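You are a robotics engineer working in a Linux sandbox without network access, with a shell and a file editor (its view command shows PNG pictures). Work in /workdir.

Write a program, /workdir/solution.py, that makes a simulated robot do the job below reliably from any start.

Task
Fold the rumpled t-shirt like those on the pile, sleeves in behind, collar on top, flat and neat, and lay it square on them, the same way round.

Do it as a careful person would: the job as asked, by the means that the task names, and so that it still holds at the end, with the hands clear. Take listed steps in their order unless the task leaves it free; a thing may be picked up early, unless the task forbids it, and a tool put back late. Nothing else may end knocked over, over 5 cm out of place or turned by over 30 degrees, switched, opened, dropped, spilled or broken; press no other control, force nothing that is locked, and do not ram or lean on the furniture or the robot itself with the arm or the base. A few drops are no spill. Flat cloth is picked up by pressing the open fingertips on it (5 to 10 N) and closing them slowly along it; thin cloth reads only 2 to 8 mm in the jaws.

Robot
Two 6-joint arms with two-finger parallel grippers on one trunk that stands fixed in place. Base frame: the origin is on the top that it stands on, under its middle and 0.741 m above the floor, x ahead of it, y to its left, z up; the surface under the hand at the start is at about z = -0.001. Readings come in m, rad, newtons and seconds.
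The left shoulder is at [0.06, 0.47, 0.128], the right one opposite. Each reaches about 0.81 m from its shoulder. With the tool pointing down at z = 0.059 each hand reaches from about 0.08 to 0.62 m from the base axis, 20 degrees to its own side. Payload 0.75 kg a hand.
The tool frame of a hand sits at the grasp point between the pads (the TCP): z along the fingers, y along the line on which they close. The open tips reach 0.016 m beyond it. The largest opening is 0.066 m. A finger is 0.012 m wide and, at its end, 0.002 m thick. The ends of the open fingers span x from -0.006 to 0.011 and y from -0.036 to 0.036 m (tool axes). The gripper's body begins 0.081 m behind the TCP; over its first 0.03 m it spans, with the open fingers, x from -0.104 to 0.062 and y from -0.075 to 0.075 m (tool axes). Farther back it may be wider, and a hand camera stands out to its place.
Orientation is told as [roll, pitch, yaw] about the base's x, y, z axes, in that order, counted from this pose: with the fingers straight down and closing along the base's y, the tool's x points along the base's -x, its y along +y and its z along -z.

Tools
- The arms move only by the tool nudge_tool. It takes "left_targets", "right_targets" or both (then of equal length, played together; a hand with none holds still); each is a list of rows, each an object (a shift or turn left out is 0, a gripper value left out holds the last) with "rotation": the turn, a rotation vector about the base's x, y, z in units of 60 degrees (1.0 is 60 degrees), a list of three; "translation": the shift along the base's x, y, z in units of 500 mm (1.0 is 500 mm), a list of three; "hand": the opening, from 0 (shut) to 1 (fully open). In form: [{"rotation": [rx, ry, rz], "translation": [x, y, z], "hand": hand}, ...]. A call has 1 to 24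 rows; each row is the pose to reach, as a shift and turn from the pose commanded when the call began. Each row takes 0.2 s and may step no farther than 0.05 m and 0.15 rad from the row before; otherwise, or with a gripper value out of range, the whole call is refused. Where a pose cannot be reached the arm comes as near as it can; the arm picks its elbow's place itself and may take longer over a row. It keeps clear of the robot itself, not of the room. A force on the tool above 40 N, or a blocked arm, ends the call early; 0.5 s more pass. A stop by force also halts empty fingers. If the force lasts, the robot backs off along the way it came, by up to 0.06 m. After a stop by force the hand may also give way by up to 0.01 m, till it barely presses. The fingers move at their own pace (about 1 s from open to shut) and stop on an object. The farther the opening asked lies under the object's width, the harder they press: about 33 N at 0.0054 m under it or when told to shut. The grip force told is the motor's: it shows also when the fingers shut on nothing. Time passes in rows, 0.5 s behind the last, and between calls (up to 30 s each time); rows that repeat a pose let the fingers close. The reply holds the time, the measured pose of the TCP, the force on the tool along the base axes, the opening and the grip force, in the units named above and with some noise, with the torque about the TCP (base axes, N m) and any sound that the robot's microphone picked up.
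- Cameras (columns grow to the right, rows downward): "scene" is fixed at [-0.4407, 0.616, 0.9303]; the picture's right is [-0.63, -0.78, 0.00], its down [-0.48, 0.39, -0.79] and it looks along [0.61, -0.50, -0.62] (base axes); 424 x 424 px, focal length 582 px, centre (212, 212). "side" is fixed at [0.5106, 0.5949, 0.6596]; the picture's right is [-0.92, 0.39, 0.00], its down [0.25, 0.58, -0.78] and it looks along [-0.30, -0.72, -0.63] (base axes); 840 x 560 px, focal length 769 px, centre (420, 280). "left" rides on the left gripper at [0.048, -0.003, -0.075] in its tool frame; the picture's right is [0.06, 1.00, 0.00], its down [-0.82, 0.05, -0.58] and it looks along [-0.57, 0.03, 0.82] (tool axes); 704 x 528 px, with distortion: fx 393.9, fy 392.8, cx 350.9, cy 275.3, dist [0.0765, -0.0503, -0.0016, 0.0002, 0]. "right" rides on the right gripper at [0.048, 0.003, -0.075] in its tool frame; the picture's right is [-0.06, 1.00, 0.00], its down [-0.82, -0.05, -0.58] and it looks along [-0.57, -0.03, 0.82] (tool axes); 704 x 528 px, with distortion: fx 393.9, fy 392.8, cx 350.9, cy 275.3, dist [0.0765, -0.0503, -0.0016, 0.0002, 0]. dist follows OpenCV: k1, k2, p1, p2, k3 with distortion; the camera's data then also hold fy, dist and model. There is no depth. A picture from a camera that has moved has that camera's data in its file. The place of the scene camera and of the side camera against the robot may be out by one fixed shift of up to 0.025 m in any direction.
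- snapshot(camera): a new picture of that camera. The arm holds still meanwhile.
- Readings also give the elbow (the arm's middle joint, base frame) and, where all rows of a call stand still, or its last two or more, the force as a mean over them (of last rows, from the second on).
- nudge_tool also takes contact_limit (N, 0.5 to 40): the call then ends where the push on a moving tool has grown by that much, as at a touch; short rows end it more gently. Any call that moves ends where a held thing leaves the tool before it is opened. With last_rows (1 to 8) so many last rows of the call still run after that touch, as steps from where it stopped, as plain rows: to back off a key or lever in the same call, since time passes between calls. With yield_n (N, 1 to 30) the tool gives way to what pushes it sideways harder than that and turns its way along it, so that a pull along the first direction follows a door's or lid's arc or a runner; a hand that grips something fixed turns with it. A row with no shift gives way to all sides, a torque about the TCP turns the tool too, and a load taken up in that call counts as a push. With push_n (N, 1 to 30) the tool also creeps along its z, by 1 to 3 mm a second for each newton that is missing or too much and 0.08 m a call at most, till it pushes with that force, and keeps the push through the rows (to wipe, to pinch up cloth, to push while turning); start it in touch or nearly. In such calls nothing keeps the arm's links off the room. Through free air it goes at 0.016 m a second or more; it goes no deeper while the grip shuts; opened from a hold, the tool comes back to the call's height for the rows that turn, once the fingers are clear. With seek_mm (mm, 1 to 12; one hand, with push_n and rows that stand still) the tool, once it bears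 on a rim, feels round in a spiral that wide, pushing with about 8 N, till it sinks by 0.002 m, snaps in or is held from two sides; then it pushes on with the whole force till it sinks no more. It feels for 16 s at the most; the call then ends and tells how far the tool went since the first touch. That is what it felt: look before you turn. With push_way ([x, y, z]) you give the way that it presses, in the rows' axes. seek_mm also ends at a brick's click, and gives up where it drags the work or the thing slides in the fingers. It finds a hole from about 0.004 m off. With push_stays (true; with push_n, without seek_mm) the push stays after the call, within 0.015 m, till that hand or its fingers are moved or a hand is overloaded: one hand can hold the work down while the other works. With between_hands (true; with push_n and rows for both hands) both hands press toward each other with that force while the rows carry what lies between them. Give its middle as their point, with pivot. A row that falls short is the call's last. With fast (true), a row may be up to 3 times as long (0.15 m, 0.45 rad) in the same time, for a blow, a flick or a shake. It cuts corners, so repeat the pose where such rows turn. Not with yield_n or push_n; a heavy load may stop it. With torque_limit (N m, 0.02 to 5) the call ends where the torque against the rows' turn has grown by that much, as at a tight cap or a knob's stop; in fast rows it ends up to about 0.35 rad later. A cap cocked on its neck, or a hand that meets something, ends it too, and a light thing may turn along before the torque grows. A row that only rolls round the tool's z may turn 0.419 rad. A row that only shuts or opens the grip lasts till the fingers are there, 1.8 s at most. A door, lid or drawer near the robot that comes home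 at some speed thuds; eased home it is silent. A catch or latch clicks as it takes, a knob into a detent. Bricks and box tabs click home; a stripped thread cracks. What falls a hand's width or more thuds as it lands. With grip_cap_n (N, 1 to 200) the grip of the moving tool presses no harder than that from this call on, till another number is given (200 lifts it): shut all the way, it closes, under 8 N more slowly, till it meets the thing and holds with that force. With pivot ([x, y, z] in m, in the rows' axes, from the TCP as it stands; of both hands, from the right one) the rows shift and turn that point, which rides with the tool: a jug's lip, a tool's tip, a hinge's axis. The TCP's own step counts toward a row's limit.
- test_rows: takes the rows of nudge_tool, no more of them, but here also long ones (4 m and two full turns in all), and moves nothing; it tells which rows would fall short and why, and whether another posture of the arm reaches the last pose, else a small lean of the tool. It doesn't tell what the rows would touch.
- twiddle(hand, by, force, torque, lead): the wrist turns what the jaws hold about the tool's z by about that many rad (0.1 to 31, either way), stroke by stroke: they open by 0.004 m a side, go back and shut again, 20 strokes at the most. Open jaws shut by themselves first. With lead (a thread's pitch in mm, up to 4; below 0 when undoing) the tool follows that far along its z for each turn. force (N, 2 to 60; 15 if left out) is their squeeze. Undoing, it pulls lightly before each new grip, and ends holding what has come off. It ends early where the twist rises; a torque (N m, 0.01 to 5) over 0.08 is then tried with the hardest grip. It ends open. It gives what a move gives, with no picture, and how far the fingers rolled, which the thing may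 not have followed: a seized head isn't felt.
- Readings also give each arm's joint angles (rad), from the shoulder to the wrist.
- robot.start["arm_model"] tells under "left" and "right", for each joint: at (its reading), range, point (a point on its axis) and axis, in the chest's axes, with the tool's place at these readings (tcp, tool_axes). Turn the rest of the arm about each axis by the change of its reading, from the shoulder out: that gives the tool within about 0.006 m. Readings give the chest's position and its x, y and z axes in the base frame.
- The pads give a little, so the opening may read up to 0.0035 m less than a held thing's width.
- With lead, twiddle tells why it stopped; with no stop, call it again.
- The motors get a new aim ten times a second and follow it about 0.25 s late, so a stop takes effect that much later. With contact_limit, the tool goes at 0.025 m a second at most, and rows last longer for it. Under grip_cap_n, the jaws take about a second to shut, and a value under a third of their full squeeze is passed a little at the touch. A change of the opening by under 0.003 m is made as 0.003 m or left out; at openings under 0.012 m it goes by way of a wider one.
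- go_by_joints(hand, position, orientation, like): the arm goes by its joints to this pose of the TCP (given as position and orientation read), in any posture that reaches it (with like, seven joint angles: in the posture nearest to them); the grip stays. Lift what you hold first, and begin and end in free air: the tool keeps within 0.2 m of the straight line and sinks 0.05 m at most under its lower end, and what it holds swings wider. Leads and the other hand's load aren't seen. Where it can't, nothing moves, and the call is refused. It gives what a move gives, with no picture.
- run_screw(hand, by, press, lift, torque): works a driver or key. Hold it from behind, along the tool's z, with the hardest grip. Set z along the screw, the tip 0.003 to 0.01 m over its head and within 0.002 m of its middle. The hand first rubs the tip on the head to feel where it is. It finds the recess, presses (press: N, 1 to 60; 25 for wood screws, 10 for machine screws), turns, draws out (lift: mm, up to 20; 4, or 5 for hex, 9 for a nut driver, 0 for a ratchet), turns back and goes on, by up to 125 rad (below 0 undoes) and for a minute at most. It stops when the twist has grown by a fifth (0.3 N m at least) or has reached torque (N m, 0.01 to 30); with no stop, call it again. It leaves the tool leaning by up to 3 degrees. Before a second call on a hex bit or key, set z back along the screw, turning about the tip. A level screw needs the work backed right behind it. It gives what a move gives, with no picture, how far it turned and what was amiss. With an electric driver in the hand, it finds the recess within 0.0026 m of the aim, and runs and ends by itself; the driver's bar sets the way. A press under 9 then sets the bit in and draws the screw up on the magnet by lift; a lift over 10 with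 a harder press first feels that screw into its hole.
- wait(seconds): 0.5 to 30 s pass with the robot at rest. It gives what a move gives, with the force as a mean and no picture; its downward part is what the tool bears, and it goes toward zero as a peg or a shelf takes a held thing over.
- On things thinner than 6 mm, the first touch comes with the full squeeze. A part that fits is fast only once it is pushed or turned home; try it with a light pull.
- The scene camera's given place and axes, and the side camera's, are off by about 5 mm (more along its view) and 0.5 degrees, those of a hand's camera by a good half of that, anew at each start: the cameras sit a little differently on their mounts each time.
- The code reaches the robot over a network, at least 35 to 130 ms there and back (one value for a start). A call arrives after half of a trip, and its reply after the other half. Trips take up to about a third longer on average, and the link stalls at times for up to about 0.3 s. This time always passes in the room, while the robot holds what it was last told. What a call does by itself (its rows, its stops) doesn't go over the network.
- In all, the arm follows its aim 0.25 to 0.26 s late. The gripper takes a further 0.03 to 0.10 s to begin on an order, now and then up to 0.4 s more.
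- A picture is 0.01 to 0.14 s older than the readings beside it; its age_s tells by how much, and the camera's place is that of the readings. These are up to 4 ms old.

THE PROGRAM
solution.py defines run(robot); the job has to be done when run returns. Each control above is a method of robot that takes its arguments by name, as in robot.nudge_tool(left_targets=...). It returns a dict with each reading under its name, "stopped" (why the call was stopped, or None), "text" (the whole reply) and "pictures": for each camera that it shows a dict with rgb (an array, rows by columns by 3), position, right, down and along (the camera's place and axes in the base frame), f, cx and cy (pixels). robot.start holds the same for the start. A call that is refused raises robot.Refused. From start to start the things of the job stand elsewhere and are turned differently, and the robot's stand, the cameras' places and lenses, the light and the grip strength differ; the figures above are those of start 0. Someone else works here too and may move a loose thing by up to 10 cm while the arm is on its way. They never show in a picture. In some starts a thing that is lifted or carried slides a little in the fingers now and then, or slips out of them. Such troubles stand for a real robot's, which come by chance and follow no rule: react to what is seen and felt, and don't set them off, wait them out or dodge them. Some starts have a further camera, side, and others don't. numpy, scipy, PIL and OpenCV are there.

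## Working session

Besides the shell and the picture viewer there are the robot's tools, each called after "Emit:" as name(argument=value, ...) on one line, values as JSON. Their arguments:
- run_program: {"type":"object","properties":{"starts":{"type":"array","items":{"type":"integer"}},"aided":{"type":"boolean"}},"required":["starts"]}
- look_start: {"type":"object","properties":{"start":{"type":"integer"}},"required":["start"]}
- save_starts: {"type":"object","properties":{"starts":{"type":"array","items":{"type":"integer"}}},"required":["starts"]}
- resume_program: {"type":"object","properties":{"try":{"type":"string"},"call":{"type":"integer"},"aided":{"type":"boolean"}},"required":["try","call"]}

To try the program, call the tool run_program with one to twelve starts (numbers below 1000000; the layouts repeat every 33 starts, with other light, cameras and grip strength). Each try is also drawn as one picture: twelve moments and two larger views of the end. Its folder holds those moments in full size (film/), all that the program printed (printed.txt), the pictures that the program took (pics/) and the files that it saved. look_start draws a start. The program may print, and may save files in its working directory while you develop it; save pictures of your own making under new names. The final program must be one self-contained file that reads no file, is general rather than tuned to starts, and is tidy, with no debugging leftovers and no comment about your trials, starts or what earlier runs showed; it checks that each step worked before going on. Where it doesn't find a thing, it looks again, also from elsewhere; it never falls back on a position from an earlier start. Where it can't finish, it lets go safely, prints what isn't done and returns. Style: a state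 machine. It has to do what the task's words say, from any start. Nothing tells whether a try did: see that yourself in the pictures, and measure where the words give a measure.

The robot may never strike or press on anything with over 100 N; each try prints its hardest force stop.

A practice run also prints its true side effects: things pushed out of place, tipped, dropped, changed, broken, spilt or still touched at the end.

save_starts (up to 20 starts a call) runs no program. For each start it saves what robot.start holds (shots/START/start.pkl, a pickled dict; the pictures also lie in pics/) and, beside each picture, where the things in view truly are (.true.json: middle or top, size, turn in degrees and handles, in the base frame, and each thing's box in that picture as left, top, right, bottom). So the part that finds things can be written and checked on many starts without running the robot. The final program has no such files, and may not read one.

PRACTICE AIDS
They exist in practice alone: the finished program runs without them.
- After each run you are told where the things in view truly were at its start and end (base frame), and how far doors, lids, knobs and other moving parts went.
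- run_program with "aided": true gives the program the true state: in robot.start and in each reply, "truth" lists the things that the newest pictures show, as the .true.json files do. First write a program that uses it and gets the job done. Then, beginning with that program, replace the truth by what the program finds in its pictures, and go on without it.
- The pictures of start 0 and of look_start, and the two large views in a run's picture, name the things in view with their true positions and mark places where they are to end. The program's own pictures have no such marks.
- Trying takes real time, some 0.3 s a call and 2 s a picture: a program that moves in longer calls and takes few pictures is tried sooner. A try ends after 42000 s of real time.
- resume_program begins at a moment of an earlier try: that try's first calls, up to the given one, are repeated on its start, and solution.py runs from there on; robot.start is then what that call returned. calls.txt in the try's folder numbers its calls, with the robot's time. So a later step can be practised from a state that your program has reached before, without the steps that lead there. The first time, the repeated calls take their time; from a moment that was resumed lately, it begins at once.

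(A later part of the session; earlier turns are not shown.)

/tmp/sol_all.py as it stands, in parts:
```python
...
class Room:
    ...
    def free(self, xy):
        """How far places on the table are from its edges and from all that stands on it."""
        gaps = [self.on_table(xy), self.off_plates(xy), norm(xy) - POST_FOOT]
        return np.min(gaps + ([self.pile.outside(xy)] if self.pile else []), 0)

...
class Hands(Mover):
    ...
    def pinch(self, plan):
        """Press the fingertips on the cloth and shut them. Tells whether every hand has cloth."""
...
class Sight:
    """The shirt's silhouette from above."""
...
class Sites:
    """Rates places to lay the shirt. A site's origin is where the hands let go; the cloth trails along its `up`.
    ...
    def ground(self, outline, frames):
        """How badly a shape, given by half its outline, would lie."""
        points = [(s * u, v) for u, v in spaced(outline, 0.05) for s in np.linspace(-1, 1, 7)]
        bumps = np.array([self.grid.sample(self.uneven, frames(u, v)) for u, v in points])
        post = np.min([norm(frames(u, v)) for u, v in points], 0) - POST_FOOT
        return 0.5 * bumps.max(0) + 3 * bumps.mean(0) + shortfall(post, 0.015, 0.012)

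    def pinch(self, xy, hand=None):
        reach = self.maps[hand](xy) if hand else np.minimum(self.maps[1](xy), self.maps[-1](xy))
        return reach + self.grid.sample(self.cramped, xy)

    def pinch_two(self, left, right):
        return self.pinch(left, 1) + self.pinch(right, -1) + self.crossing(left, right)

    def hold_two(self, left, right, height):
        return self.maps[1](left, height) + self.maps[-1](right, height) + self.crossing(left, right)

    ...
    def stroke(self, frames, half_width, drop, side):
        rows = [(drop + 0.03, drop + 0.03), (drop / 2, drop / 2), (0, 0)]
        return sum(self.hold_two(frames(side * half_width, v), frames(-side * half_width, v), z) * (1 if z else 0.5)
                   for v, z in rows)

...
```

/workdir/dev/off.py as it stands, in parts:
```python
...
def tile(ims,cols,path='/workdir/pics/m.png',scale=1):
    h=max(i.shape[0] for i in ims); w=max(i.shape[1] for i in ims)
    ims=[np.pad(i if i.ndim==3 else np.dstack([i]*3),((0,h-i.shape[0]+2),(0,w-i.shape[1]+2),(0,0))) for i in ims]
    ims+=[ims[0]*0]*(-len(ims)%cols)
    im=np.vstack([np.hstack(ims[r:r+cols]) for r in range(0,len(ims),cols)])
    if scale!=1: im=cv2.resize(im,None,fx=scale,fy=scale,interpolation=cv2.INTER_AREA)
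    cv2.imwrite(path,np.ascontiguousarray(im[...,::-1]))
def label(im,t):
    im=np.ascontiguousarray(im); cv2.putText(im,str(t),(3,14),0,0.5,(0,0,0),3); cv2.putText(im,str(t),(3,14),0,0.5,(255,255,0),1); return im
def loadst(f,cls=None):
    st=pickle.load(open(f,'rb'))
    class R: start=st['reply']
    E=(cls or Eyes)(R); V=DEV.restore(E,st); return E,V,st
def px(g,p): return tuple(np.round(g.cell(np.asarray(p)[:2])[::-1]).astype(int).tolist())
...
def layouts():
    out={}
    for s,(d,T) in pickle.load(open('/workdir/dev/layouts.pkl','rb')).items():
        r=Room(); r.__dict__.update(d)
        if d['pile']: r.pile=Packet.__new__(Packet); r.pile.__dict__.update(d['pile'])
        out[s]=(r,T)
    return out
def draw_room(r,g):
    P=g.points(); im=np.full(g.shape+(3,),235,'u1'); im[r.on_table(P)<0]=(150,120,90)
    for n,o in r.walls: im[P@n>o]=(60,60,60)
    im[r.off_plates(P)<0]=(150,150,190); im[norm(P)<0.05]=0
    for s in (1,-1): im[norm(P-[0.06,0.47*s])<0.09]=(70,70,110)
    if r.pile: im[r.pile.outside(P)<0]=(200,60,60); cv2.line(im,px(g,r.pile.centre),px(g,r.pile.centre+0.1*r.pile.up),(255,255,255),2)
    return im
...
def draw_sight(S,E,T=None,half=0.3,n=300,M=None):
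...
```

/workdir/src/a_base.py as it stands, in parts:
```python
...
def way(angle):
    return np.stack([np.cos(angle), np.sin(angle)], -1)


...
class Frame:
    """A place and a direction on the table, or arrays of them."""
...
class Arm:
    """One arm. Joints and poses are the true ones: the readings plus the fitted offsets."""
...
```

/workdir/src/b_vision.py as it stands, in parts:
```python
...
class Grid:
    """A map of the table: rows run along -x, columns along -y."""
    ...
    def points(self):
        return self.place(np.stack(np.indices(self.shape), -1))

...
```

```bash
cd /workdir; cat src/f_shirt.py src/g_place.py; cat dev/off.py dev/eh.py dev/e10.py dev/t9.py dev/mk.sh
```

```text
# ---------------------------------------------------------------- the shirt

# Half the outline of the flat shirt: across from its middle line, and up from the hem.
HEM, ARMPIT, CUFF, SLEEVE, SHOULDER, NECK, COLLAR = HALF_OUTLINE = np.array(
    [(0.157, 0), (0.161, 0.252), (0.192, 0.25), (0.232, 0.32), (0.135, 0.384), (0.06, 0.416), (0.05, 0.428)])
OUTLINE = np.vstack([HALF_OUTLINE, HALF_OUTLINE[::-1] * [-1, 1]])
# The print on its front: the lettering, then the number above it.
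PRINT = np.array([(-0.05, 0.24), (-0.05, 0.21), (0.05, 0.21), (0.05, 0.24), (0.02, 0.245), (0.02, 0.33), (-0.02, 0.33), (-0.02, 0.245)])
LENGTH = COLLAR[1]
CREASE = 0.085
PACKET_LENGTH = 0.225


class Corner:
    """A convex corner of an outline: its tip, the way into the cloth, and its angle in degrees."""

    def __init__(self, tip, inward, angle):
        self.tip, self.inward, self.angle = tip, inward, angle

    @property
    def grip(self):
        return self.tip + np.interp(self.angle, [60, 130], [0.013, 0.008]) * self.inward


class Sight:
    """The shirt's silhouette from above."""

    def __init__(self, views, room, height=0.005, on_pile=False):
        self.views, self.height = views, height
        grid = Grid(*WORK_AREA, 0.006)
        for step in (0.002, None):
            self.grid, points = grid, grid.points()
            self.mosaic = mosaic = Mosaic(views, grid, room.table + height, None if on_pile else room.pile)
            red = mosaic.red & (room.on_table(points) > -0.03) & (abs(points[..., 1]) < 0.66)
            found = blobs(grow(grow(red, 0.007 / grid.step), -0.007 / grid.step))
            if not found or found[0].sum() * grid.step ** 2 < 0.002:
                raise Trouble("the shirt is not to be seen")
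            self.mask = ndimage.binary_fill_holes(found[0])
            grid = step and Grid(points[self.mask].min(0) - 0.07, points[self.mask].max(0) + 0.07, step)
        bluish = mosaic.colour[..., 2] > mosaic.colour[..., 1]
        self.printed = grow(self.mask, -2) & ~mosaic.red & bluish & (mosaic.colour[..., 1] > 0.55)
        certain = ndimage.binary_fill_holes(grow(grow(self.mask & mosaic.red_in_all, 4), -4)) | grow(self.mask, -14)
        self.mask = blobs(grow(grow(self.mask & certain, -1), 1))[0]
        self.unseen = points[grow(self.mask, 7) & ~mosaic.seen & (room.free(points) > 0.025)
                             & (room.pile.outside(points) > 0.045)]
        self.cloth = points[self.mask]
        self.area, self.centre = len(self.cloth) * self.grid.step ** 2, self.cloth.mean(0)
        self.outline = outline_of(self.mask, self.grid)
        self.corners = self.find_corners()

    def find_corners(self):
        angles = 0
        for radius in (0.02, 0.04):
            window = disc(radius / self.grid.step).astype(np.float32)
            share = cv2.filter2D(self.mask.astype(np.float32), -1, window / window.sum())
            angles += 180 * self.grid.sample(share, self.outline)
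        corners = []
        for k in np.argsort(angles):
            peak = angles[k] <= angles[norm(self.outline - self.outline[k]) < 0.022].min()
            if peak and angles[k] < 160 and all(norm(c.tip - self.outline[k]) > 0.022 for c in corners):
                corners.append(self.corner_at(self.outline[k], angles[k]))
        return corners

    def corner_at(self, tip, angle=90):
        return Corner(tip, unit(self.cloth[norm(self.cloth - tip) < 0.035].mean(0) - tip), angle)

    def farthest(self, direction, near, radius):
        """The outline's farthest point in a direction, within a circle; None if it has none there."""
        points = self.outline[norm(self.outline - near) < radius]
        return points[(points @ direction).argmax()] if len(points) else None


class Match:
    """The place of a flat shirt that best explains a silhouette with parts folded away."""

    STEP = 0.004

    def __init__(self, sight):
        grid = Grid(sight.centre - 0.5, sight.centre + 0.5, self.STEP)
        mask, printed = (sight.grid.sample(layer.astype(np.float32), grid.points()) for layer in (sight.mask, sight.printed))
        window = Grid((-0.36, -0.36), (0.36, 0.36), self.STEP)

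        def attempt(angle):
            frame = Frame(-0.21 * way(angle), way(angle))
            inside, depth = window.polygon(frame(*OUTLINE.T)), 0
            for sign, region in ((1, inside), (-1, ~inside)):
                depth += sign * self.STEP * cv2.distanceTransform(region.astype(np.uint8), cv2.DIST_L2, 3)
            worth = np.interp(depth, [-0.03, -0.012, 0, 0.012, 0.04], [0, 0.5, 3.0, 3.0, 2.0]).astype(np.float32)
            lettering = grow(window.polygon(frame(*PRINT.T)), 2).astype(np.float32)
            score = (cv2.matchTemplate(mask, worth, cv2.TM_CCORR) - 2 * mask.sum()
                     + 6 * (cv2.matchTemplate(printed, lettering, cv2.TM_CCORR) - 0.7 * printed.sum()))
            best = np.unravel_index(score.argmax(), score.shape)
            return score.max() * self.STEP ** 2, Frame(frame.origin + grid.place(best) - window.high, frame.up)

        tries = [attempt(angle) for angle in np.radians(np.arange(0, 360, 6))]
        rough = heading(max(tries, key=lambda t: t[0])[1].up)
        self.score, self.frame = max((attempt(rough + d) for d in np.radians([-4, -2, 0, 2, 4])), key=lambda t: t[0])
        self.lead = self.score - max(score for score, frame in tries if frame.up @ self.frame.up < 0.85)
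        model = grid.polygon(self.frame(*OUTLINE.T))
        self.cover, self.spill = mask[model].mean(), mask[~grow(model, 3)].sum() / mask.sum()
        self.face_up = printed[grow(grid.polygon(self.frame(*PRINT[:4].T)), 2)].sum() * self.STEP ** 2 > 2e-4
        self.hem = [self.corner(sight, (s * HEM[0], 0), (s, -1)) for s in (1, -1)]
        self.sleeves = [self.corner(sight, SLEEVE * (s, 1), (s, 0.3)) for s in (1, -1)]

    def corner(self, sight, place, outward):
        place, outward = self.frame(*place), unit(self.frame(*outward) - self.frame.origin)
        tip = sight.farthest(outward, place, 0.05)
        return sight.corner_at(tip) if tip is not None and abs((tip - place) @ outward) < 0.022 else None


# ---------------------------------------------------------------- where to work

MAP_HEIGHTS = (0.01, 0.15, 0.3, 0.45, 0.55)
HOPELESS = 12.0


class ReachMap:
    """How hard it is for an arm to bring its fingertips to each place."""

    def __init__(self, arm, room):
        self.grid = Grid(*WORK_AREA, 0.02)
        tips = np.array([at(self.grid.points(), room.table + z) for z in MAP_HEIGHTS]).reshape(-1, 3)
        facing = rot_z(arm.bearing(tips))
        weight = np.where(tips[:, 2] < 0.1, 1.5, 0.1)
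        cost = np.full(len(tips), HOPELESS)
        hopeful = (norm(tips - arm.shoulder) < FULL_REACH + HAND + TIP) & (norm((tips - arm.shoulder)[:, :2]) > 0.15)
        for lean in 1.3 * LEANS[norm(LEANS) < 1.4]:
            for yaw in (0.0, np.pi / 2, -np.pi / 2):
                k = np.flatnonzero(hopeful & (cost > weight * norm(lean) ** 2 + 0.03))
                attitude = rot(lean) @ tool_axes(yaw)
                k = k[norm(tips[k] - (HAND + TIP) * facing[k] @ attitude[:, 2] - arm.shoulder) < FULL_REACH]
                strain = postures(arm, tips[k], facing[k] @ attitude, room)[2]
                cost[k] = np.minimum(cost[k], strain + weight[k] * norm(lean) ** 2)
        self.cost = cost.reshape((-1,) + self.grid.shape)

    def __call__(self, xy, height=0.0):
        return self.grid.sample(self.cost[abs(np.subtract(MAP_HEIGHTS, height)).argmin()], xy)


def shortfall(gap, wanted, scale):
    return (np.maximum(wanted - gap, 0) / scale) ** 2


class Sites:
    """Rates places to lay the shirt. A site's origin is where the hands let go; the cloth trails along its `up`.

    `side` is 1 where the left hand works on the left as seen along `up`, else -1."""

    def __init__(self, arms, room):
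        self.room = room
        self.maps = {arm.side: ReachMap(arm, room) for arm in arms}
        self.grid = Grid(*WORK_AREA, 0.005)
        xy = self.grid.points()
        edge, plate, pile = room.on_table(xy), room.off_plates(xy), room.pile.outside(xy)
        self.uneven = (shortfall(edge, 0.02, 0.035) + shortfall(pile, 0.035, 0.025) + 0.15 * (plate < 0)
                       + shortfall(room.off_turrets(xy), 0.05, 0.03))
        self.cramped = shortfall(edge, 0.035, 0.025) + shortfall(plate, 0.025, 0.02) + shortfall(pile, 0.05, 0.03)
        spots = Grid((-0.3, -0.6), (0.66, 0.6), 0.015).points().reshape(-1, 2)
        spots = spots[room.free(spots) > 0]
        ups = way(np.radians(np.arange(0, 360, 7.5)))
        frames = Frame(np.repeat(spots, len(ups), 0), np.tile(ups, (len(spots), 1)))
        self.frames = frames[(room.free(frames(0, 0.15)) > 0.05) & (room.free(frames(0, 0.3)) > 0)]

    def ground(self, outline, frames):
        """How badly a shape, given by half its outline, would lie."""
        points = [(s * u, v) for u, v in spaced(outline, 0.05) for s in np.linspace(-1, 1, 7)]
        bumps = np.array([self.grid.sample(self.uneven, frames(u, v)) for u, v in points])
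        post = np.min([norm(frames(u, v)) for u, v in points], 0) - POST_FOOT
        return 0.5 * bumps.max(0) + 3 * bumps.mean(0) + shortfall(post, 0.015, 0.012)

    def pinch(self, xy, hand=None):
        reach = self.maps[hand](xy) if hand else np.minimum(self.maps[1](xy), self.maps[-1](xy))
        return reach + self.grid.sample(self.cramped, xy)

    def pinch_two(self, left, right):
        return self.pinch(left, 1) + self.pinch(right, -1) + self.crossing(left, right)

    def hold_two(self, left, right, height):
        return self.maps[1](left, height) + self.maps[-1](right, height) + self.crossing(left, right)

    @staticmethod
    def crossing(left, right):
        apart = left - right
        return shortfall(apart[..., 1] + 0.6 * abs(apart[..., 0]), 0.14, 0.08)

    def stroke(self, frames, half_width, drop, side):
        rows = [(drop + 0.03, drop + 0.03), (drop / 2, drop / 2), (0, 0)]
        return sum(self.hold_two(frames(side * half_width, v), frames(-side * half_width, v), z) * (1 if z else 0.5)
                   for v, z in rows)

    def for_folding(self, side):
        """Sites for the shirt held by its hem, to be folded there."""
        frames = self.frames
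        cost = self.stroke(frames, HEM[0], LENGTH, side)
        for v in (LENGTH - 0.03, LENGTH - PACKET_LENGTH):
            cost += self.pinch_two(frames(side * CREASE, v), frames(-side * CREASE, v))
        cost += 0.7 * self.hold_two(frames(side * CREASE, 0.01), frames(-side * CREASE, 0.01), 0)
        frames, cost = frames[cost < HOPELESS], cost[cost < HOPELESS]
        cost += self.ground([HEM, ARMPIT, SHOULDER, COLLAR], frames)
        for s in (-1, 1):
            cost += self.pinch(frames(s * HEM[0], 0.03)) + 0.4 * self.pinch(frames(s * (SLEEVE[0] - 0.02), SLEEVE[1]))
        return frames, cost


import os,sys,pickle,glob,json
os.environ['OFFLINE']='1'
src=''.join(open(f).read() for f in ['/workdir/src/dev.py']+sorted(glob.glob('/workdir/src/[a-z]_*.py')))
open('/tmp/sol_all.py','w').write(src); exec(compile(src,'/tmp/sol_all.py','exec'))
def mkviews(raw,arms=None,cal=True):
    arms=arms or (Arm('left',1),Arm('right',-1)); out=[]
    for p,n,q,off,mount in raw:
        a=arms[n=='right']; a.joints=q
        if cal: a.offsets,a.mount=off,mount
        p=dict(p); p['rgb']=cv2.imdecode(p['rgb'],1); out.append(View(p,a,q))
    return arms,out
def tile(ims,cols,path='/workdir/pics/m.png',scale=1):
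    h=max(i.shape[0] for i in ims); w=max(i.shape[1] for i in ims)
    ims=[np.pad(i if i.ndim==3 else np.dstack([i]*3),((0,h-i.shape[0]+2),(0,w-i.shape[1]+2),(0,0))) for i in ims]
    ims+=[ims[0]*0]*(-len(ims)%cols)
    im=np.vstack([np.hstack(ims[r:r+cols]) for r in range(0,len(ims),cols)])
    if scale!=1: im=cv2.resize(im,None,fx=scale,fy=scale,interpolation=cv2.INTER_AREA)
    cv2.imwrite(path,np.ascontiguousarray(im[...,::-1]))
def label(im,t):
    im=np.ascontiguousarray(im); cv2.putText(im,str(t),(3,14),0,0.5,(0,0,0),3); cv2.putText(im,str(t),(3,14),0,0.5,(255,255,0),1); return im
def loadst(f,cls=None):
    st=pickle.load(open(f,'rb'))
    class R: start=st['reply']
    E=(cls or Eyes)(R); V=DEV.restore(E,st); return E,V,st
def px(g,p): return tuple(np.round(g.cell(np.asarray(p)[:2])[::-1]).astype(int).tolist())
def draw_truth(im,g,ts):
    if ts:
        for i,k in zip('CDABN',ts['own_corners']+[ts['neck']]): cv2.circle(im,px(g,k),2,(0,0,255),-1); cv2.putText(im,i,px(g,k),0,0.45,(0,0,160))
def layouts():
    out={}
    for s,(d,T) in pickle.load(open('/workdir/dev/layouts.pkl','rb')).items():
        r=Room(); r.__dict__.update(d)
        if d['pile']: r.pile=Packet.__new__(Packet); r.pile.__dict__.update(d['pile'])
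        out[s]=(r,T)
    return out
def draw_room(r,g):
    P=g.points(); im=np.full(g.shape+(3,),235,'u1'); im[r.on_table(P)<0]=(150,120,90)
    for n,o in r.walls: im[P@n>o]=(60,60,60)
    im[r.off_plates(P)<0]=(150,150,190); im[norm(P)<0.05]=0
    for s in (1,-1): im[norm(P-[0.06,0.47*s])<0.09]=(70,70,110)
    if r.pile: im[r.pile.outside(P)<0]=(200,60,60); cv2.line(im,px(g,r.pile.centre),px(g,r.pile.centre+0.1*r.pile.up),(255,255,255),2)
    return im
def use(*names):
    for n in names: exec(open(f'/workdir/dev/{n}.py').read(),globals())
sys.tracebacklimit=-2
def draw_sight(S,E,T=None,half=0.3,n=300,M=None):
    c=(S.cloth.max(0)+S.cloth.min(0))/2; g=Grid(c-half,c+half,2*half/n); im=np.clip(Mosaic(S.views,g,E.room.table+S.height).colour*220,0,255).astype('u1')
    if M: cv2.polylines(im,[np.array([px(g,p) for p in M.frame(*OUTLINE.T)])],True,(0,150,0))
    for p in S.outline[::4]: cv2.circle(im,px(g,p),0,(0,0,0))
    for k in S.corners:
        if k.angle<140: cv2.putText(im,'%d'%k.angle,tuple(np.add(px(g,k.tip-0.03*k.inward),(-10,4)).tolist()),0,0.35,(0,0,0))
    if M:
        for k in M.hem+M.sleeves:
            if k: cv2.circle(im,px(g,k.tip),5,(0,200,0))
    draw_truth(im,g,T); return im,g
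def look(E,c,tag):
    c=np.array(c); V=[]
    for a in E.arms:
        V+=E.views_of(a,[(c+[0.08,0.12*a.side],0.46,-0.6),(c+[-0.08,0.12*a.side],0.46,-0.6)])
    E.rest(E.arms); DEV.mark(E,tag,V); return V
def anyplan(E,H):
    P=[E.plan(dict(zip(A,H))) for A in (E.arms,E.arms[::-1])]; return min(P,key=effort)
def do(E,options):
    for holds in options:
        plan=anyplan(E,holds)
        if plan: break
    else: DEV.log('no plan'); raise Trouble('no plan')
    if os.environ.get('OFFLINE'): return print('plan',[(r.arm.name,round(r.cost,2)) for r in plan])
    DEV.log('pinch',E.pinch(plan),[E.opening(r.arm) for r in plan]); DEV.log('carry',E.carry(plan)); E.let_go([r.arm for r in plan]); E.rest(E.arms)
def pair(a,b,states,inw,**kw):
    S=spaced(states)
    return [Hold(c,[[*(np.array([x,y])+s*w/2*way(t)),z,t-S[0,3],tilt] for x,y,z,t,tilt,w in S],**kw) for s,c in zip((1,-1),inw)]
def lay(end,d,drop):
    end,d=np.array(end),np.array(d)
    return [at(end-(drop+0.08)*d,drop+0.04)]*4+[at(end-(drop-0.08)*d,drop-0.04),at(end-0.05*d,0.06),at(end,0.022)]
def holds(routes,closings,step=0.03,**kw):
    R=np.array(routes,float); S=spaced(R.transpose(1,0,2),step)
    return [Hold(c,S[:,k],**kw) for k,c in enumerate(closings)]
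def edge(E,V,k,d,r=0.03,h=0.004):
    k=np.array(k[:2]); g=Grid(k-0.1,k+0.1,0.001); L=outline_of(blobs(Mosaic(V,g,E.room.table+h).red)[0],g); L=L[norm(L-k)<r]; return L[(L@d).argmax()]
def arc(p,d,R,t0=0,t1=-0.7,z=0.016):
    return [[*(p+f*R*d),max(h*R,z) if f else 0,0,t0+(t1-t0)*k] for f,h,k in ((0,0,0),(0.28,0.45,0.1),(0.7,0.82,0.3),(1.2,0.85,0.6),(1.7,0.5,0.9),(2,0,1))]
def peek(E,c,tag):
    a=E.arms[int(c[1]<0)]; V=E.views_of(a,[(np.array(c)+[x,0],0.4,-0.6) for x in (0.09,-0.09)]); E.rest(E.arms); DEV.mark(E,tag,V); return V
def variant():
    if os.environ.get('OFFLINE'): return 0
    f='/workdir/dev/var.txt'; k=int(open(f).read()); open(f,'w').write(str(k+1)); return k
F=Frame([0.547,0.169],unit([-0.997,-0.07]))
def half():
    return [holds([arc(F(s*0.148,0.012),F.up,0.185,0.1,-0.65,0.022) for s in (1,-1)],[heading(F.up)-s*0.5 for s in (1,-1)],slack=0.3,opening=0.036)]
def side(s,u,v,t0=0,z=0.03,op=0.03,c=0.085):
    d=-s*across(F.up); return [holds([arc(F(s*u,v),d,u-c,t0,-0.65,z)],[heading(d)],slack=0.4,opening=op)]
def packet(E,V,c,h):
    g=Grid(c-0.17,c+0.17,0.001); m=Mosaic(V,g,E.room.table+h); k=ndimage.binary_fill_holes(grow(grow(blobs(m.red)[0],20),-20)); return Packet(k,grow(k,-4)&~m.red,g,h,F.up),outline_of(k,g)
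def flip(E,V,u0,twist,splay,drag):
    K,C0=packet(E,V,F(0,0.31),0.012); Q=E.room.pile; A=Frame(K.centre-K.up*K.size[1]/2,K.up); B=Frame(Q.centre-Q.up*K.size[1]/2,Q.up); t=wrap(heading(-Q.up)-heading(K.up)); R=[]; L=K.size[1]; r=L-0.035
    for s in (-1,1):
        u=s*u0; S=s*splay
        a=[[*A(u,0.017),0,0,0.3,0 if twist else S,-s*twist],[*A(u,0.05),0.09,0,0.3,S,0],[*A(u,0.12),0.16,0,0.2,S,0],[*A(u,0.19),0.2,0,0,S,0],[*A(u,0.19),0.25,0,0,S,0],[*B(-u,L+drag+0.01),0.25,t,0,S,0]]
        if drag>0.03: b=[(L+drag,0.19,-0.2),(L+0.02,0.13,-0.6),(L-0.06,0.1,-0.9),(0.035,0.065,-1.0)]
        else: b=[(L+drag+0.01,0.24,0),(L+drag,0.04+r,-0.1),(L+drag-0.04,0.02+r,-0.3),(L-0.1,0.155,-0.6),(0.06,0.1,-0.85),(0.035,0.065,-1.0)]
        R.append(a+[[*B(-u,v),z,t,k,S,0] for v,z,k in b])
    return [holds(R,[heading(K.up)]*2,0.035,slack=0.0,opening=0.046,stiffness=0.3)]
J=[(0.055,0,0.6,0.01),(0.073,0.7,0.7,0.01),(0.055,0,0.6,0.04)]
@DEV.guard
def run(robot):
    E=Eyes(robot); V,_=DEV.resume(E)
    P=anyplan(E,flip(E,V,*J[variant()])[0]); E.pinch(P)
    for a,b in ((2,-12),(-12,-7),(-7,-4),(-4,None)):
        E.play({r.arm:[(q,0.0) for q in r.joints[a:b]] for r in P}); DEV.shots(E,['scene']); DEV.log(DEV.truth['neck'],DEV.truth['own_corners'])
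    E.let_go(list(E.arms),0.03); E.rest(E.arms); DEV.shots(E,['scene']); peek(E,E.room.pile.centre,'carry')
from off import *
ims=[]
for f in sys.argv[1:]:
    E,V,st=loadst(f); S=Sight(V,E.room); M=Match(S)
    ims.append(label(draw_sight(S,E,st['truth'],M=M)[0],'%s %d l%d c%d s%.1f %s'%(f.split('start')[1].split('/')[0],M.score*1e4,M.lead*1e4,M.cover*100,M.spill*100,'U'*int(M.face_up))))
tile(ims,6)
#!/bin/sh
cd /workdir; cat src/dev.py src/[a-z]_*.py $(for f in "$@"; do echo dev/$f.py; done) > solution.py; python3 -m py_compile solution.py
```

```bash
cd /workdir/dev; time python3 t9.py ../runs/011_*/st03.pkl ../runs/011_start{0,1,22,28,32,6,8,9}/st02.pkl ../runs/017_start28/st04.pkl ../runs/012_*/st0[34].pkl ../runs/009_start1{3,4,5}/st01.pkl; ls ../runs | tr '\n' ' '
```

```text
003_start6 004_start17 004_start18 004_start5 004_start6 005_start13 005_start17 005_start18 005_start5 005_start6 005_start9 006_start17 006_start6 007_start0 007_start1 007_start10 007_start11 007_start2 007_start3 007_start4 007_start5 007_start6 007_start7 007_start8 007_start9 008_start0 008_start22 008_start27 008_start32 008_start6 008_start8 009_start12 009_start13 009_start14 009_start15 009_start16 009_start17 009_start18 009_start19 009_start20 009_start21 009_start23 009_start24 010_start25 010_start26 010_start28 010_start29 010_start30 010_start31 011_start0 011_start1 011_start16 011_start21 011_start22 011_start25 011_start26 011_start28 011_start32 011_start6 011_start8 011_start9 012_start9 013_start28 014_start28 015_start28 016_start28 017_start28 018_start28 019_start28 020_start28 021_start28 022_start28 023_start28 024_start28 025_start28 026_start0 027_start28 028_start28 029_start28 030_start28 031_start28 032_start28 
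real	0m13.152s
user	0m12.703s
sys	0m0.299s
```

View /workdir/pics/m.png

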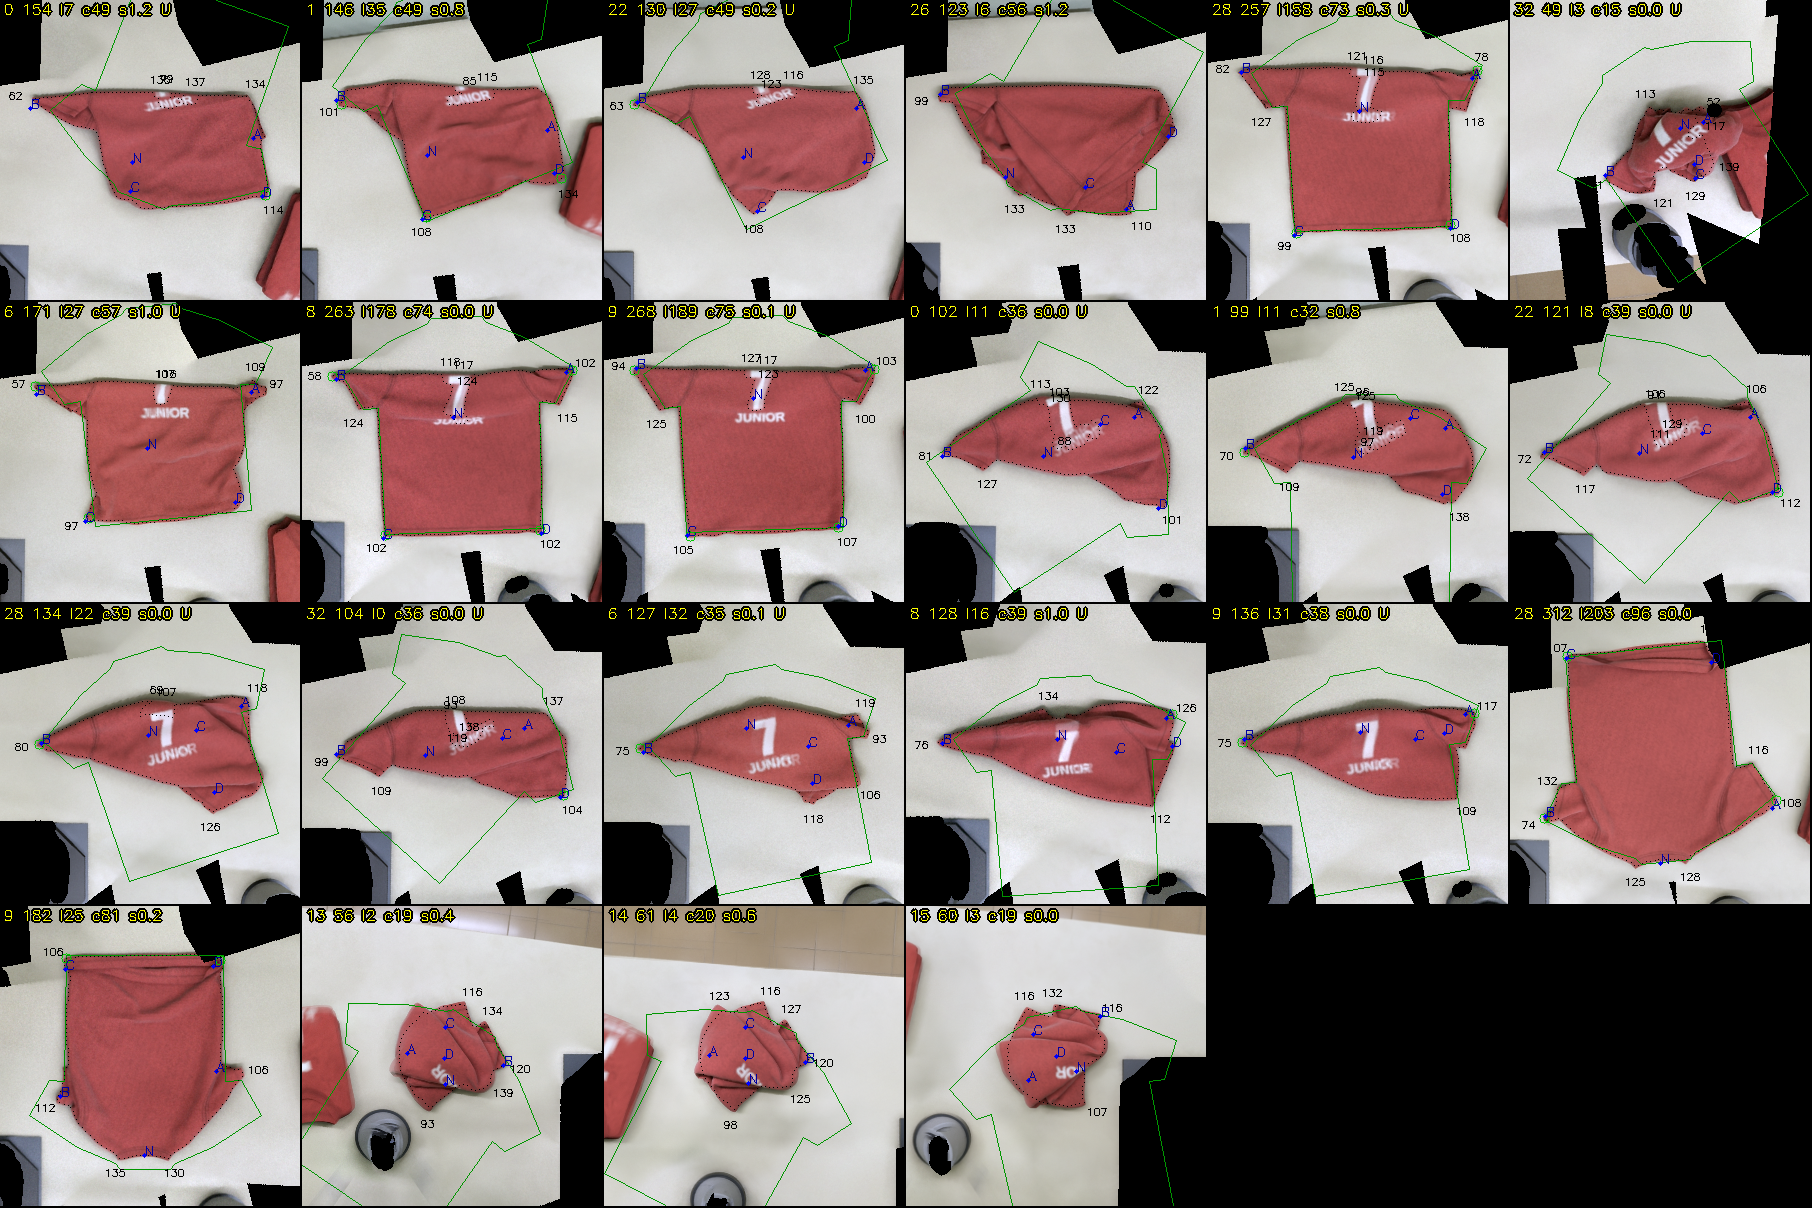

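```bash
cd /workdir/dev; ls ../runs/008_start0 ../runs/009_start13 ../runs/011_start0 ../runs/007_start2; cat e2.py e3.py | head -70
cat > t10.py <<'E'
from off import *
ims=[]
for f in sys.argv[1:]:
    E,V,st=loadst(f); S=Sight(V,E.room)
    ims.append(label(draw_sight(S,E,st['truth'],half=0.17,n=400)[0],f.split('start')[1].split('/')[0]))
    print(np.round(st['truth']['own_corners'],3)[:,2], st['truth'].get('top_z'))
tile(ims,3)
E
python3 t10.py ../runs/009_start1{3,5}/st01.pkl ../runs/011_start{0,1,22,28}/st01.pkl
```

```text
../runs/007_start2:
cal.pkl
calls.txt
film
film.png
log.txt
moves.txt
pics
printed.txt
solution.py
survey.pkl
truth.pkl

../runs/008_start0:
calls.txt
film
film.png
log.txt
moves.txt
pics
printed.txt
solution.py
st01.pkl
st02.pkl
st03.pkl

../runs/009_start13:
calls.txt
film
film.png
log.txt
moves.txt
pics
printed.txt
solution.py
st01.pkl

../runs/011_start0:
calls.txt
film
film.png
log.txt
moves.txt
pics
printed.txt
solution.py
st01.pkl
st02.pkl
st03.pkl
SH={'left':np.array([0.06,0.47,0.128]),'right':np.array([0.06,-0.47,0.128])}
def az(h,p): return np.arctan2(p[1]-SH[h][1],p[0]-SH[h][0])
def ori(h,p,lean=0,roll=0): return Rot.from_euler('z',az(h,p))*Rot.from_euler('y',-lean)*Rot.from_euler('z',roll)
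def run(robot):
    A=Arms(robot); T=shirt(robot.start); t0=time.time(); print(t0)
    c=np.array(T['centre']); k=np.array(T['own_corners'][3]); zt=k[2]-0.002
    d=(c-k)[:2]; d/=np.linalg.norm(d); g=k[:2]+0.02*d
    h='left' if g[1]>0 else 'right'; o='right' if h=='left' else 'left'; s=1 if h=='left' else -1
    roll=(np.arctan2(d[1],d[0])-az(h,g)+np.pi/2)%np.pi-np.pi/2
    A.move({h:([*g,0.2],ori(h,g,0,roll),0.6)})
    A.move({h:([*g,0.06],None,0.6)}); A.show(); robot.snapshot(camera=h)
    A.move({h:([*g,zt+0.016-0.012],None,0.6)},step=0.02); A.show(); robot.snapshot(camera=h)
    A.move({h:(None,None,0)}); A.show(time.time()-t0); robot.snapshot(camera=h)
    A.move({h:([*g,0.15],None,0)}); robot.snapshot(camera=h)
    p=[0.3,0.12*s,0.68]; q=[0.3,-0.2*s,0.25]
    A.move({h:(p,ori(h,p,1.7),0),o:(q,Rot.from_euler('z',1.4*s)*Rot.from_euler('y',-1.0),1)}); A.show(time.time()-t0)
    for cam in (o,'side'): r=robot.snapshot(camera=cam)
    print(shirt(r))
    P=np.array(p); R=A.R[h]
    A.play({h:[(P+[0,0,dz],R,0) for dz in (-0.12,-0.12,0,0,-0.12,0,-0.12,0,0)]},fast=True); A.show(time.time()-t0)
    for cam in (o,'side'): r=robot.snapshot(camera=cam)
    print(shirt(r)); print(time.time())
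def joint_move(A,goals):
    path={}; q0={h:ik(h,A.p[h],A.R[h].as_matrix()@DOWN) for h in goals}
    n=1
    while True:
        ok=True
        for h,q in goals.items():
            P=[fk(h,q0[h]+(q-q0[h])*i/n) for i in range(n+1)]
            for a,b in zip(P,P[1:]):
                if np.linalg.norm(a[0]-b[0])>0.047 or Rot.from_matrix(a[1].T@b[1]).magnitude()>0.145: ok=False
            path[h]=[(p,Rot.from_matrix(R@DOWN),1) for p,R in P[1:]]
        if ok: break
        n+=1
    A.play(path)
def run(robot):
    A=Arms(robot); rng=np.random.default_rng(1); out=[]
    T=[np.array(t['centre']) for t in robot.start['truth'] if 't-shirt' in t['name']]
    for k in range(16):
        goals={}
        for h in ('left','right'):
            s=SIDE[h]
            while True:
                cam=np.array([rng.uniform(0.15,0.36),s*rng.uniform(0.13,0.35),rng.uniform(0.22,0.5)])
                f=rng.uniform(0,1); tg=T[0]*f+T[1]*(1-f)
                z=tg-cam; z/=np.linalg.norm(z)
                if z[2]>-0.75: continue
                a=rng.uniform(-np.pi,np.pi); y=np.cross(z,[np.cos(a),np.sin(a),0]); y/=np.linalg.norm(y)
                R=np.stack([np.cross(y,z),y,z],1)@Ry(0.4)
                p=cam-R@[0.048,0,-0.075]; q=ik(h,p,R)
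                if q is not None and abs(q[3])<1.2 and q[4]>0.3 and p[0]<0.36 and abs(p[1])>0.13 and (p-0.2*R[:,2])[0]<0.42: break
            goals[h]=q
        joint_move(A,goals)
        for h in goals:
            pic=robot.snapshot(camera=h)['pictures'][h]; pic['h']=h; pic['q']=q6(h,A.last[h+'_joint angles']); pic['qc']=goals[h]; pic['F']=A.last[h+'_wrist_force']; out.append(pic)
    for c in ('scene','side'):
        pic=robot.start['pictures'][c]; pic['h']=c; out.append(pic)
    pickle.dump((out,robot.start['truth']),open('cal.pkl','wb'))
[ 0.    -0.001 -0.002 -0.001] 0.062
[-0.004 -0.005 -0.006 -0.006] 0.058
[0.002 0.001 0.    0.001] 0.064
[-0.006 -0.007 -0.008 -0.007] 0.056
[-0.003 -0.005 -0.005 -0.005] 0.059
[ 0.001  0.    -0.001  0.   ] 0.063
```

View /workdir/pics/m.png

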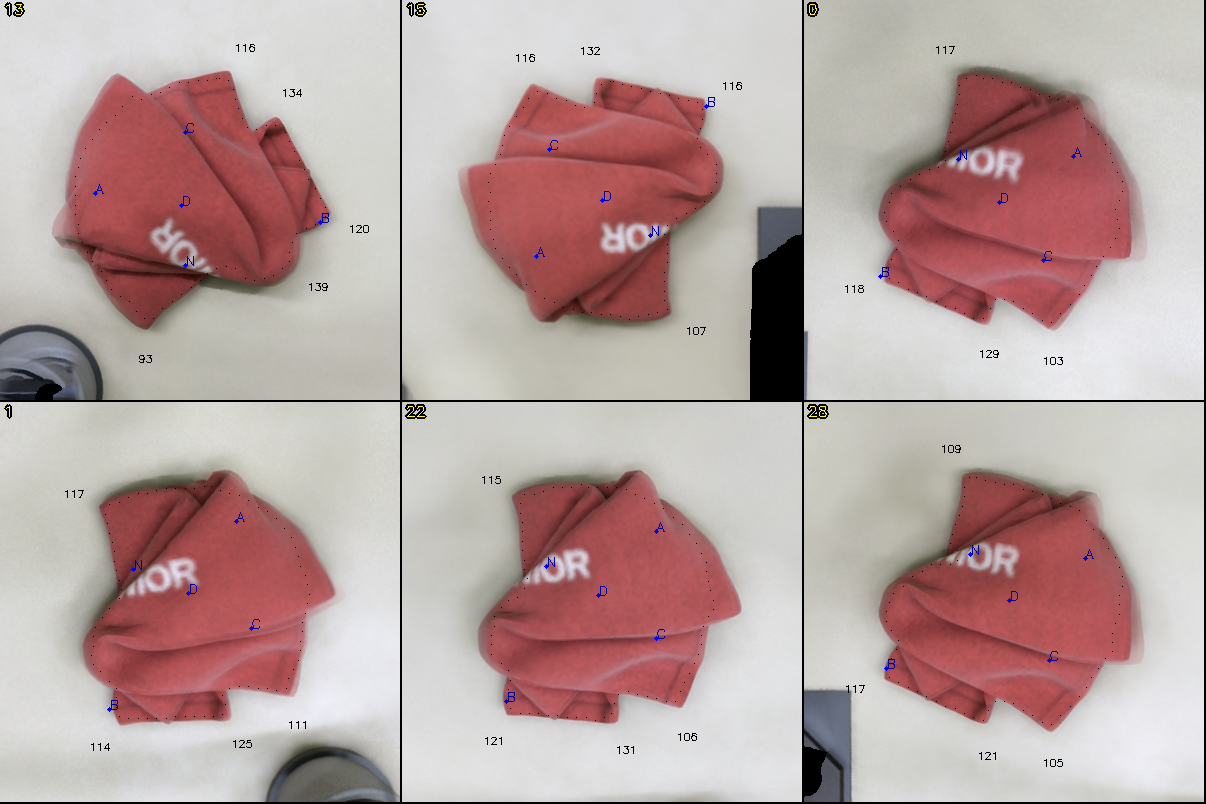

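```bash
cd /workdir; awk '/^def look|^def run|^@DEV.guard/{f=1} f' runs/011_start0/solution.py | tail -50; cat runs/011_start0/log.txt
```

```text
def look(E,c,tag):
    c=np.array(c); V=[]
    for a in E.arms:
        V+=E.views_of(a,[(c+[0.08,0.12*a.side],0.46,-0.6),(c+[-0.08,0.12*a.side],0.46,-0.6)])
    E.rest(E.arms); DEV.mark(E,tag,V); return V
def do(E,options):
    for holds in options:
        plan=E.plan(holds)
        if plan: break
    else: DEV.log('no plan'); raise Trouble('no plan')
    DEV.log('pinch',E.pinch(plan)); DEV.log('carry',E.carry(plan)); E.let_go([r.arm for r in plan]); E.rest(E.arms)
def pair(a,b,states,cl=np.pi/2):
    S=spaced(states); out=[]
    for s,p in ((1,a),(-1,b)):
        out.append(Hold(p,states[0][3]+cl,np.array([[*(np.array([x,y])+s*w/2*way(t)),z,t-states[0][3]] for x,y,z,t,w in S])))
    return out
def lay(end,d,drop):
    end,d=np.array(end),np.array(d)
    return [at(end-(drop+0.08)*d,drop+0.04)]*4+[at(end-(drop-0.08)*d,drop-0.04),at(end-0.05*d,0.06),at(end,0.022)]
def run(robot):
    robot=DEV.Spy(robot); E=Eyes(robot); V=E.survey(); DEV.mark(E,'survey',V)
    if E.room.pile.up[0]<0: return
    T=DEV.truth; c=np.array(T['centre'][:2]); k=np.array(T['own_corners'][3][:2])
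    g=Grid(c-0.2,c+0.2,0.002); L=outline_of(blobs(Mosaic(V,g,E.room.table+0.004).red_in_all)[0],g)
    d=unit(k-c); L=L[norm(L-k)<0.03]; k=L[(L@d).argmax()]; p=k-0.01*d
    t=wrap(np.pi/2-heading(d))
    do(E,([Hold(p,heading(d)+np.pi/2,spaced([[*p,0,0],[*(p-0.03*d),0.15,0],[0.25,0.1,0.54,t]]+[[*q,t] for q in lay([X,Y],[0,1],0.5)]))] for X,Y in ((0.36,0.42),(0.33,0.46),(0.3,0.5))))
    look(E,[0.33,0.18],'strip')
    K=np.array(DEV.truth['own_corners'])[:,:2]; i=2; d=unit(K[3]-K[i]); a,b=K[3]-0.015*d,K[i]+0.015*d
    m=(a+b)/2; w=norm(a-b); t=heading(d); DEV.log('far',norm(K-K[3])); W=max(w,0.43)
    do(E,(pair(a,b,[[*m,0,t,w],[*m,0.1,t,w],[0.25,0.15,0.34,np.pi/2,W]]+[[*q,np.pi/2,W] for q in lay([X,0.15],[1,0],0.3)]) for X in (0.47,0.44,0.41)))
    look(E,[0.33,0.15],'sleeves')
    K=np.array(DEV.truth['own_corners'])[:,:2]; K=K[:2][np.argsort(-K[:2,1])]; c=np.array(DEV.truth['centre'][:2]); a,b=K+0.024*unit(c-K)
    m=(a+b)/2; w=norm(a-b); t=heading(a-b); W=0.275
    do(E,(pair(a,b,[[*m,0,t,w],[*(m+[0.05,0]),0.12,t,w],[0.27,0.18,0.44,np.pi/2,W]]+[[*q,np.pi/2,W] for q in lay([X,Y],[1,0],0.4)]) for X in (0.52,0.49,0.46) for Y in (0.16,0.2,0.24)))
    look(E,[0.3,0.18],'hem')
[59 c40] cal 1196 [0.395 1.012] [array([-0.426, -0.302, -0.245, -2.164, -3.063, -2.487]), array([-0.652,  0.264, -0.012, -1.534,  1.881,  2.29 ])] -0.005
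[86 c52] cal 1218 [0.364 0.957] [array([-0.432, -0.249, -0.263, -2.157, -3.076, -2.491]), array([-0.653,  0.227,  0.017, -1.558,  1.884,  2.294])] -0.0005478490049347232
[96 c52] pile [(array([ 0.157, -0.214]), array([0.181, 0.217]), np.float64(0.93), 40), (array([0.292, 0.188]), array([0.197, 0.201]), np.float64(0.7), 10)]
[96 c52] MARK 1 survey t 95.5
[172 c56] pinch True
[274 c59] carry True
[296 c72] MARK 2 strip t 149.5
[296 c72] far [0.322 0.443 0.393 0.   ]
[377 c77] pinch True
[439 c79] carry True
[486 c93] MARK 3 sleeves t 199.3
[487 c93] no plan
```

```bash
cd /workdir/dev
cat t8.py; cat > t11.py <<'E'
from off import *
import time
L=layouts(); arms=(Arm('left',1),Arm('right',-1)); g=Grid((-0.42,-0.62),(0.68,0.62),0.005); ims=[]
def for_page(s,side,T):
    F=s.frames; parts={}
    parts['stroke']=s.stroke(F,0.22,T,side)
    two=lambda u,v:s.pinch_two(F(side*u,v),F(-side*u,v))
    parts['hem']=two(0.148,T-0.01); parts['edge']=two(0.07,-0.1)
    parts['over']=s.hold_two(F(side*.148,-.12),F(-side*.148,-.12),0.15)+0.5*s.hold_two(F(side*.148,.07),F(-side*.148,.07),0)
    parts['tips']=sum(s.pinch(F(k*0.222,0)) for k in (1,-1))
    c=sum(parts.values()); k=np.argsort(c)[:30000]; F=F[k]; parts={n:p[k] for n,p in parts.items()}
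    parts['ground']=s.ground([(0.16,-0.115),(0.16,-0.07),(0.19,-0.07),(0.232,0),(0.19,0.07),(0.16,0.07),(0.157,T)],F)
    c=sum(parts.values()); b=c.argmin(); return F[b],c[b],{n:round(float(p[b]),1) for n,p in parts.items() if p[b]>0.25}
for n in sorted(L):
    r,T=L[n]; s=Sites(arms,r)
    spots = Grid((-0.3, -0.6), (0.66, 0.6), 0.015).points().reshape(-1, 2); spots = spots[r.free(spots) > 0.06]; ups = way(np.radians(np.arange(0, 360, 7.5)))
    s.frames=Frame(np.repeat(spots, len(ups), 0), np.tile(ups, (len(spots), 1)))
    side=1 if r.pile.up[0]<0 else -1; im=draw_room(r,g); t=str(n)
    for Tl,col in ((0.32,(0,0,255)),(0.22,(0,160,0))):
        F,c,p=for_page(s,side,Tl); H=np.array([(0.16,-0.115),(0.16,-0.07),(0.19,-0.07),(0.232,0),(0.19,0.07),(0.16,0.07),(0.157,Tl)]); H=np.vstack([H,H[::-1]*[-1,1]])
        if Tl==0.32 or c0>1: cv2.polylines(im,[np.array([px(g,q) for q in F(*H.T)])],True,col); t+=' %.1f'%c
        c0=c
        if c>1: print(n,Tl,round(c,1),p)
    ims.append(label(im,t))
tile(ims,7)
E
time python3 t11.py
```

```text
from off import *
L=layouts(); g=Grid((-0.42,-0.72),(0.62,0.5),0.0036); ims=[]; arms=(Arm('left',1),Arm('right',-1))
for s in (2,4,7,12,13,15,19,20,24,25,29,31):
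    r=L[s][0]; im=draw_room(r,g); S=Sites(arms,r); F=S.frames
    c=S.ground([HEM, ARMPIT, SHOULDER, COLLAR], F)
    for k in (-1,1): c+=S.pinch(F(k * HEM[0], 0.03)) + 0.4 * S.pinch(F(k * (SLEEVE[0] - 0.02), SLEEVE[1]))
    F2,c2=S.for_folding(1 if r.pile.up[0]<0 else -1); txt=''
    for f,cc,col in ((F,c,(0,100,255)),(F2,c2,(0,140,0))):
        cv2.polylines(im,[np.array([px(g,p) for p in f[cc.argmin()](*OUTLINE.T)])],True,col,2); txt+=' %.1f'%cc.min()
    ims.append(label(im,str(s)+txt))
tile(ims,4)
2 0.32 11.3 {'stroke': 0.8, 'hem': 1.2, 'edge': 1.7, 'over': 6.1, 'tips': 1.2}
2 0.22 4.1 {'edge': 2.6, 'over': 0.5, 'ground': 1.0}
3 0.32 3.3 {'stroke': 0.7, 'hem': 1.0, 'edge': 0.9, 'tips': 0.5}
4 0.32 11.6 {'edge': 1.6, 'over': 0.5, 'ground': 9.3}
4 0.22 3.3 {'hem': 2.1, 'edge': 0.6, 'ground': 0.5}
7 0.32 11.2 {'hem': 0.3, 'edge': 1.5, 'over': 0.3, 'ground': 9.2}
7 0.22 8.1 {'stroke': 0.3, 'edge': 1.6, 'over': 0.4, 'tips': 0.5, 'ground': 5.1}
10 0.32 1.4 {'hem': 0.3, 'edge': 0.6}
11 0.32 7.0 {'stroke': 0.5, 'hem': 4.0, 'edge': 1.3, 'tips': 0.3, 'ground': 0.8}
12 0.32 2.3 {'edge': 1.0, 'ground': 1.1}
12 0.22 1.2 {'hem': 0.3, 'edge': 0.3}
13 0.32 15.9 {'edge': 2.0, 'over': 1.0, 'ground': 12.9}
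13 0.22 6.7 {'hem': 2.1, 'tips': 2.2, 'ground': 2.1}
14 0.32 4.6 {'stroke': 1.3, 'hem': 1.3, 'edge': 1.3, 'tips': 0.4}
15 0.32 17.5 {'stroke': 2.6, 'hem': 2.4, 'edge': 0.9, 'tips': 0.4, 'ground': 11.0}
15 0.22 2.1 {'hem': 0.5, 'tips': 1.0, 'ground': 0.5}
16 0.32 2.1 {'hem': 1.2, 'tips': 0.4}
17 0.32 12.4 {'stroke': 0.4, 'hem': 7.4, 'edge': 2.4, 'ground': 1.9}
17 0.22 1.1 {'hem': 0.8}
18 0.32 8.5 {'stroke': 0.4, 'hem': 3.5, 'edge': 2.5, 'ground': 1.8}
19 0.32 10.9 {'edge': 1.3, 'over': 0.3, 'ground': 9.3}
19 0.22 4.4 {'hem': 3.0, 'edge': 0.6, 'ground': 0.8}
20 0.32 12.6 {'hem': 0.9, 'edge': 2.1, 'ground': 9.6}
20 0.22 7.1 {'hem': 2.7, 'tips': 2.5, 'ground': 1.6}
21 0.32 3.5 {'stroke': 0.8, 'hem': 1.1, 'edge': 0.8, 'tips': 0.5}
23 0.32 14.4 {'stroke': 0.4, 'hem': 9.6, 'edge': 2.0, 'tips': 0.4, 'ground': 2.0}
23 0.22 1.2 {'tips': 0.7, 'ground': 0.3}
24 0.32 10.7 {'edge': 1.5, 'ground': 9.1}
24 0.22 1.1 {'hem': 0.6, 'edge': 0.3}
25 0.32 16.4 {'stroke': 0.6, 'hem': 10.0, 'edge': 2.7, 'tips': 0.6, 'ground': 2.4}
25 0.22 5.4 {'hem': 1.9, 'tips': 0.5, 'ground': 2.9}
29 0.32 11.4 {'edge': 2.0, 'over': 0.3, 'ground': 9.1}
29 0.22 7.6 {'edge': 1.5, 'over': 0.3, 'ground': 5.1}
30 0.32 9.6 {'stroke': 0.5, 'hem': 6.1, 'edge': 1.3, 'tips': 0.3, 'ground': 1.2}
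31 0.32 14.4 {'edge': 3.9, 'over': 1.1, 'ground': 9.3}
31 0.22 10.1 {'stroke': 3.7, 'hem': 1.1, 'edge': 2.4, 'ground': 2.4}
real	1m38.872s
user	1m36.583s
sys	0m0.842s
```

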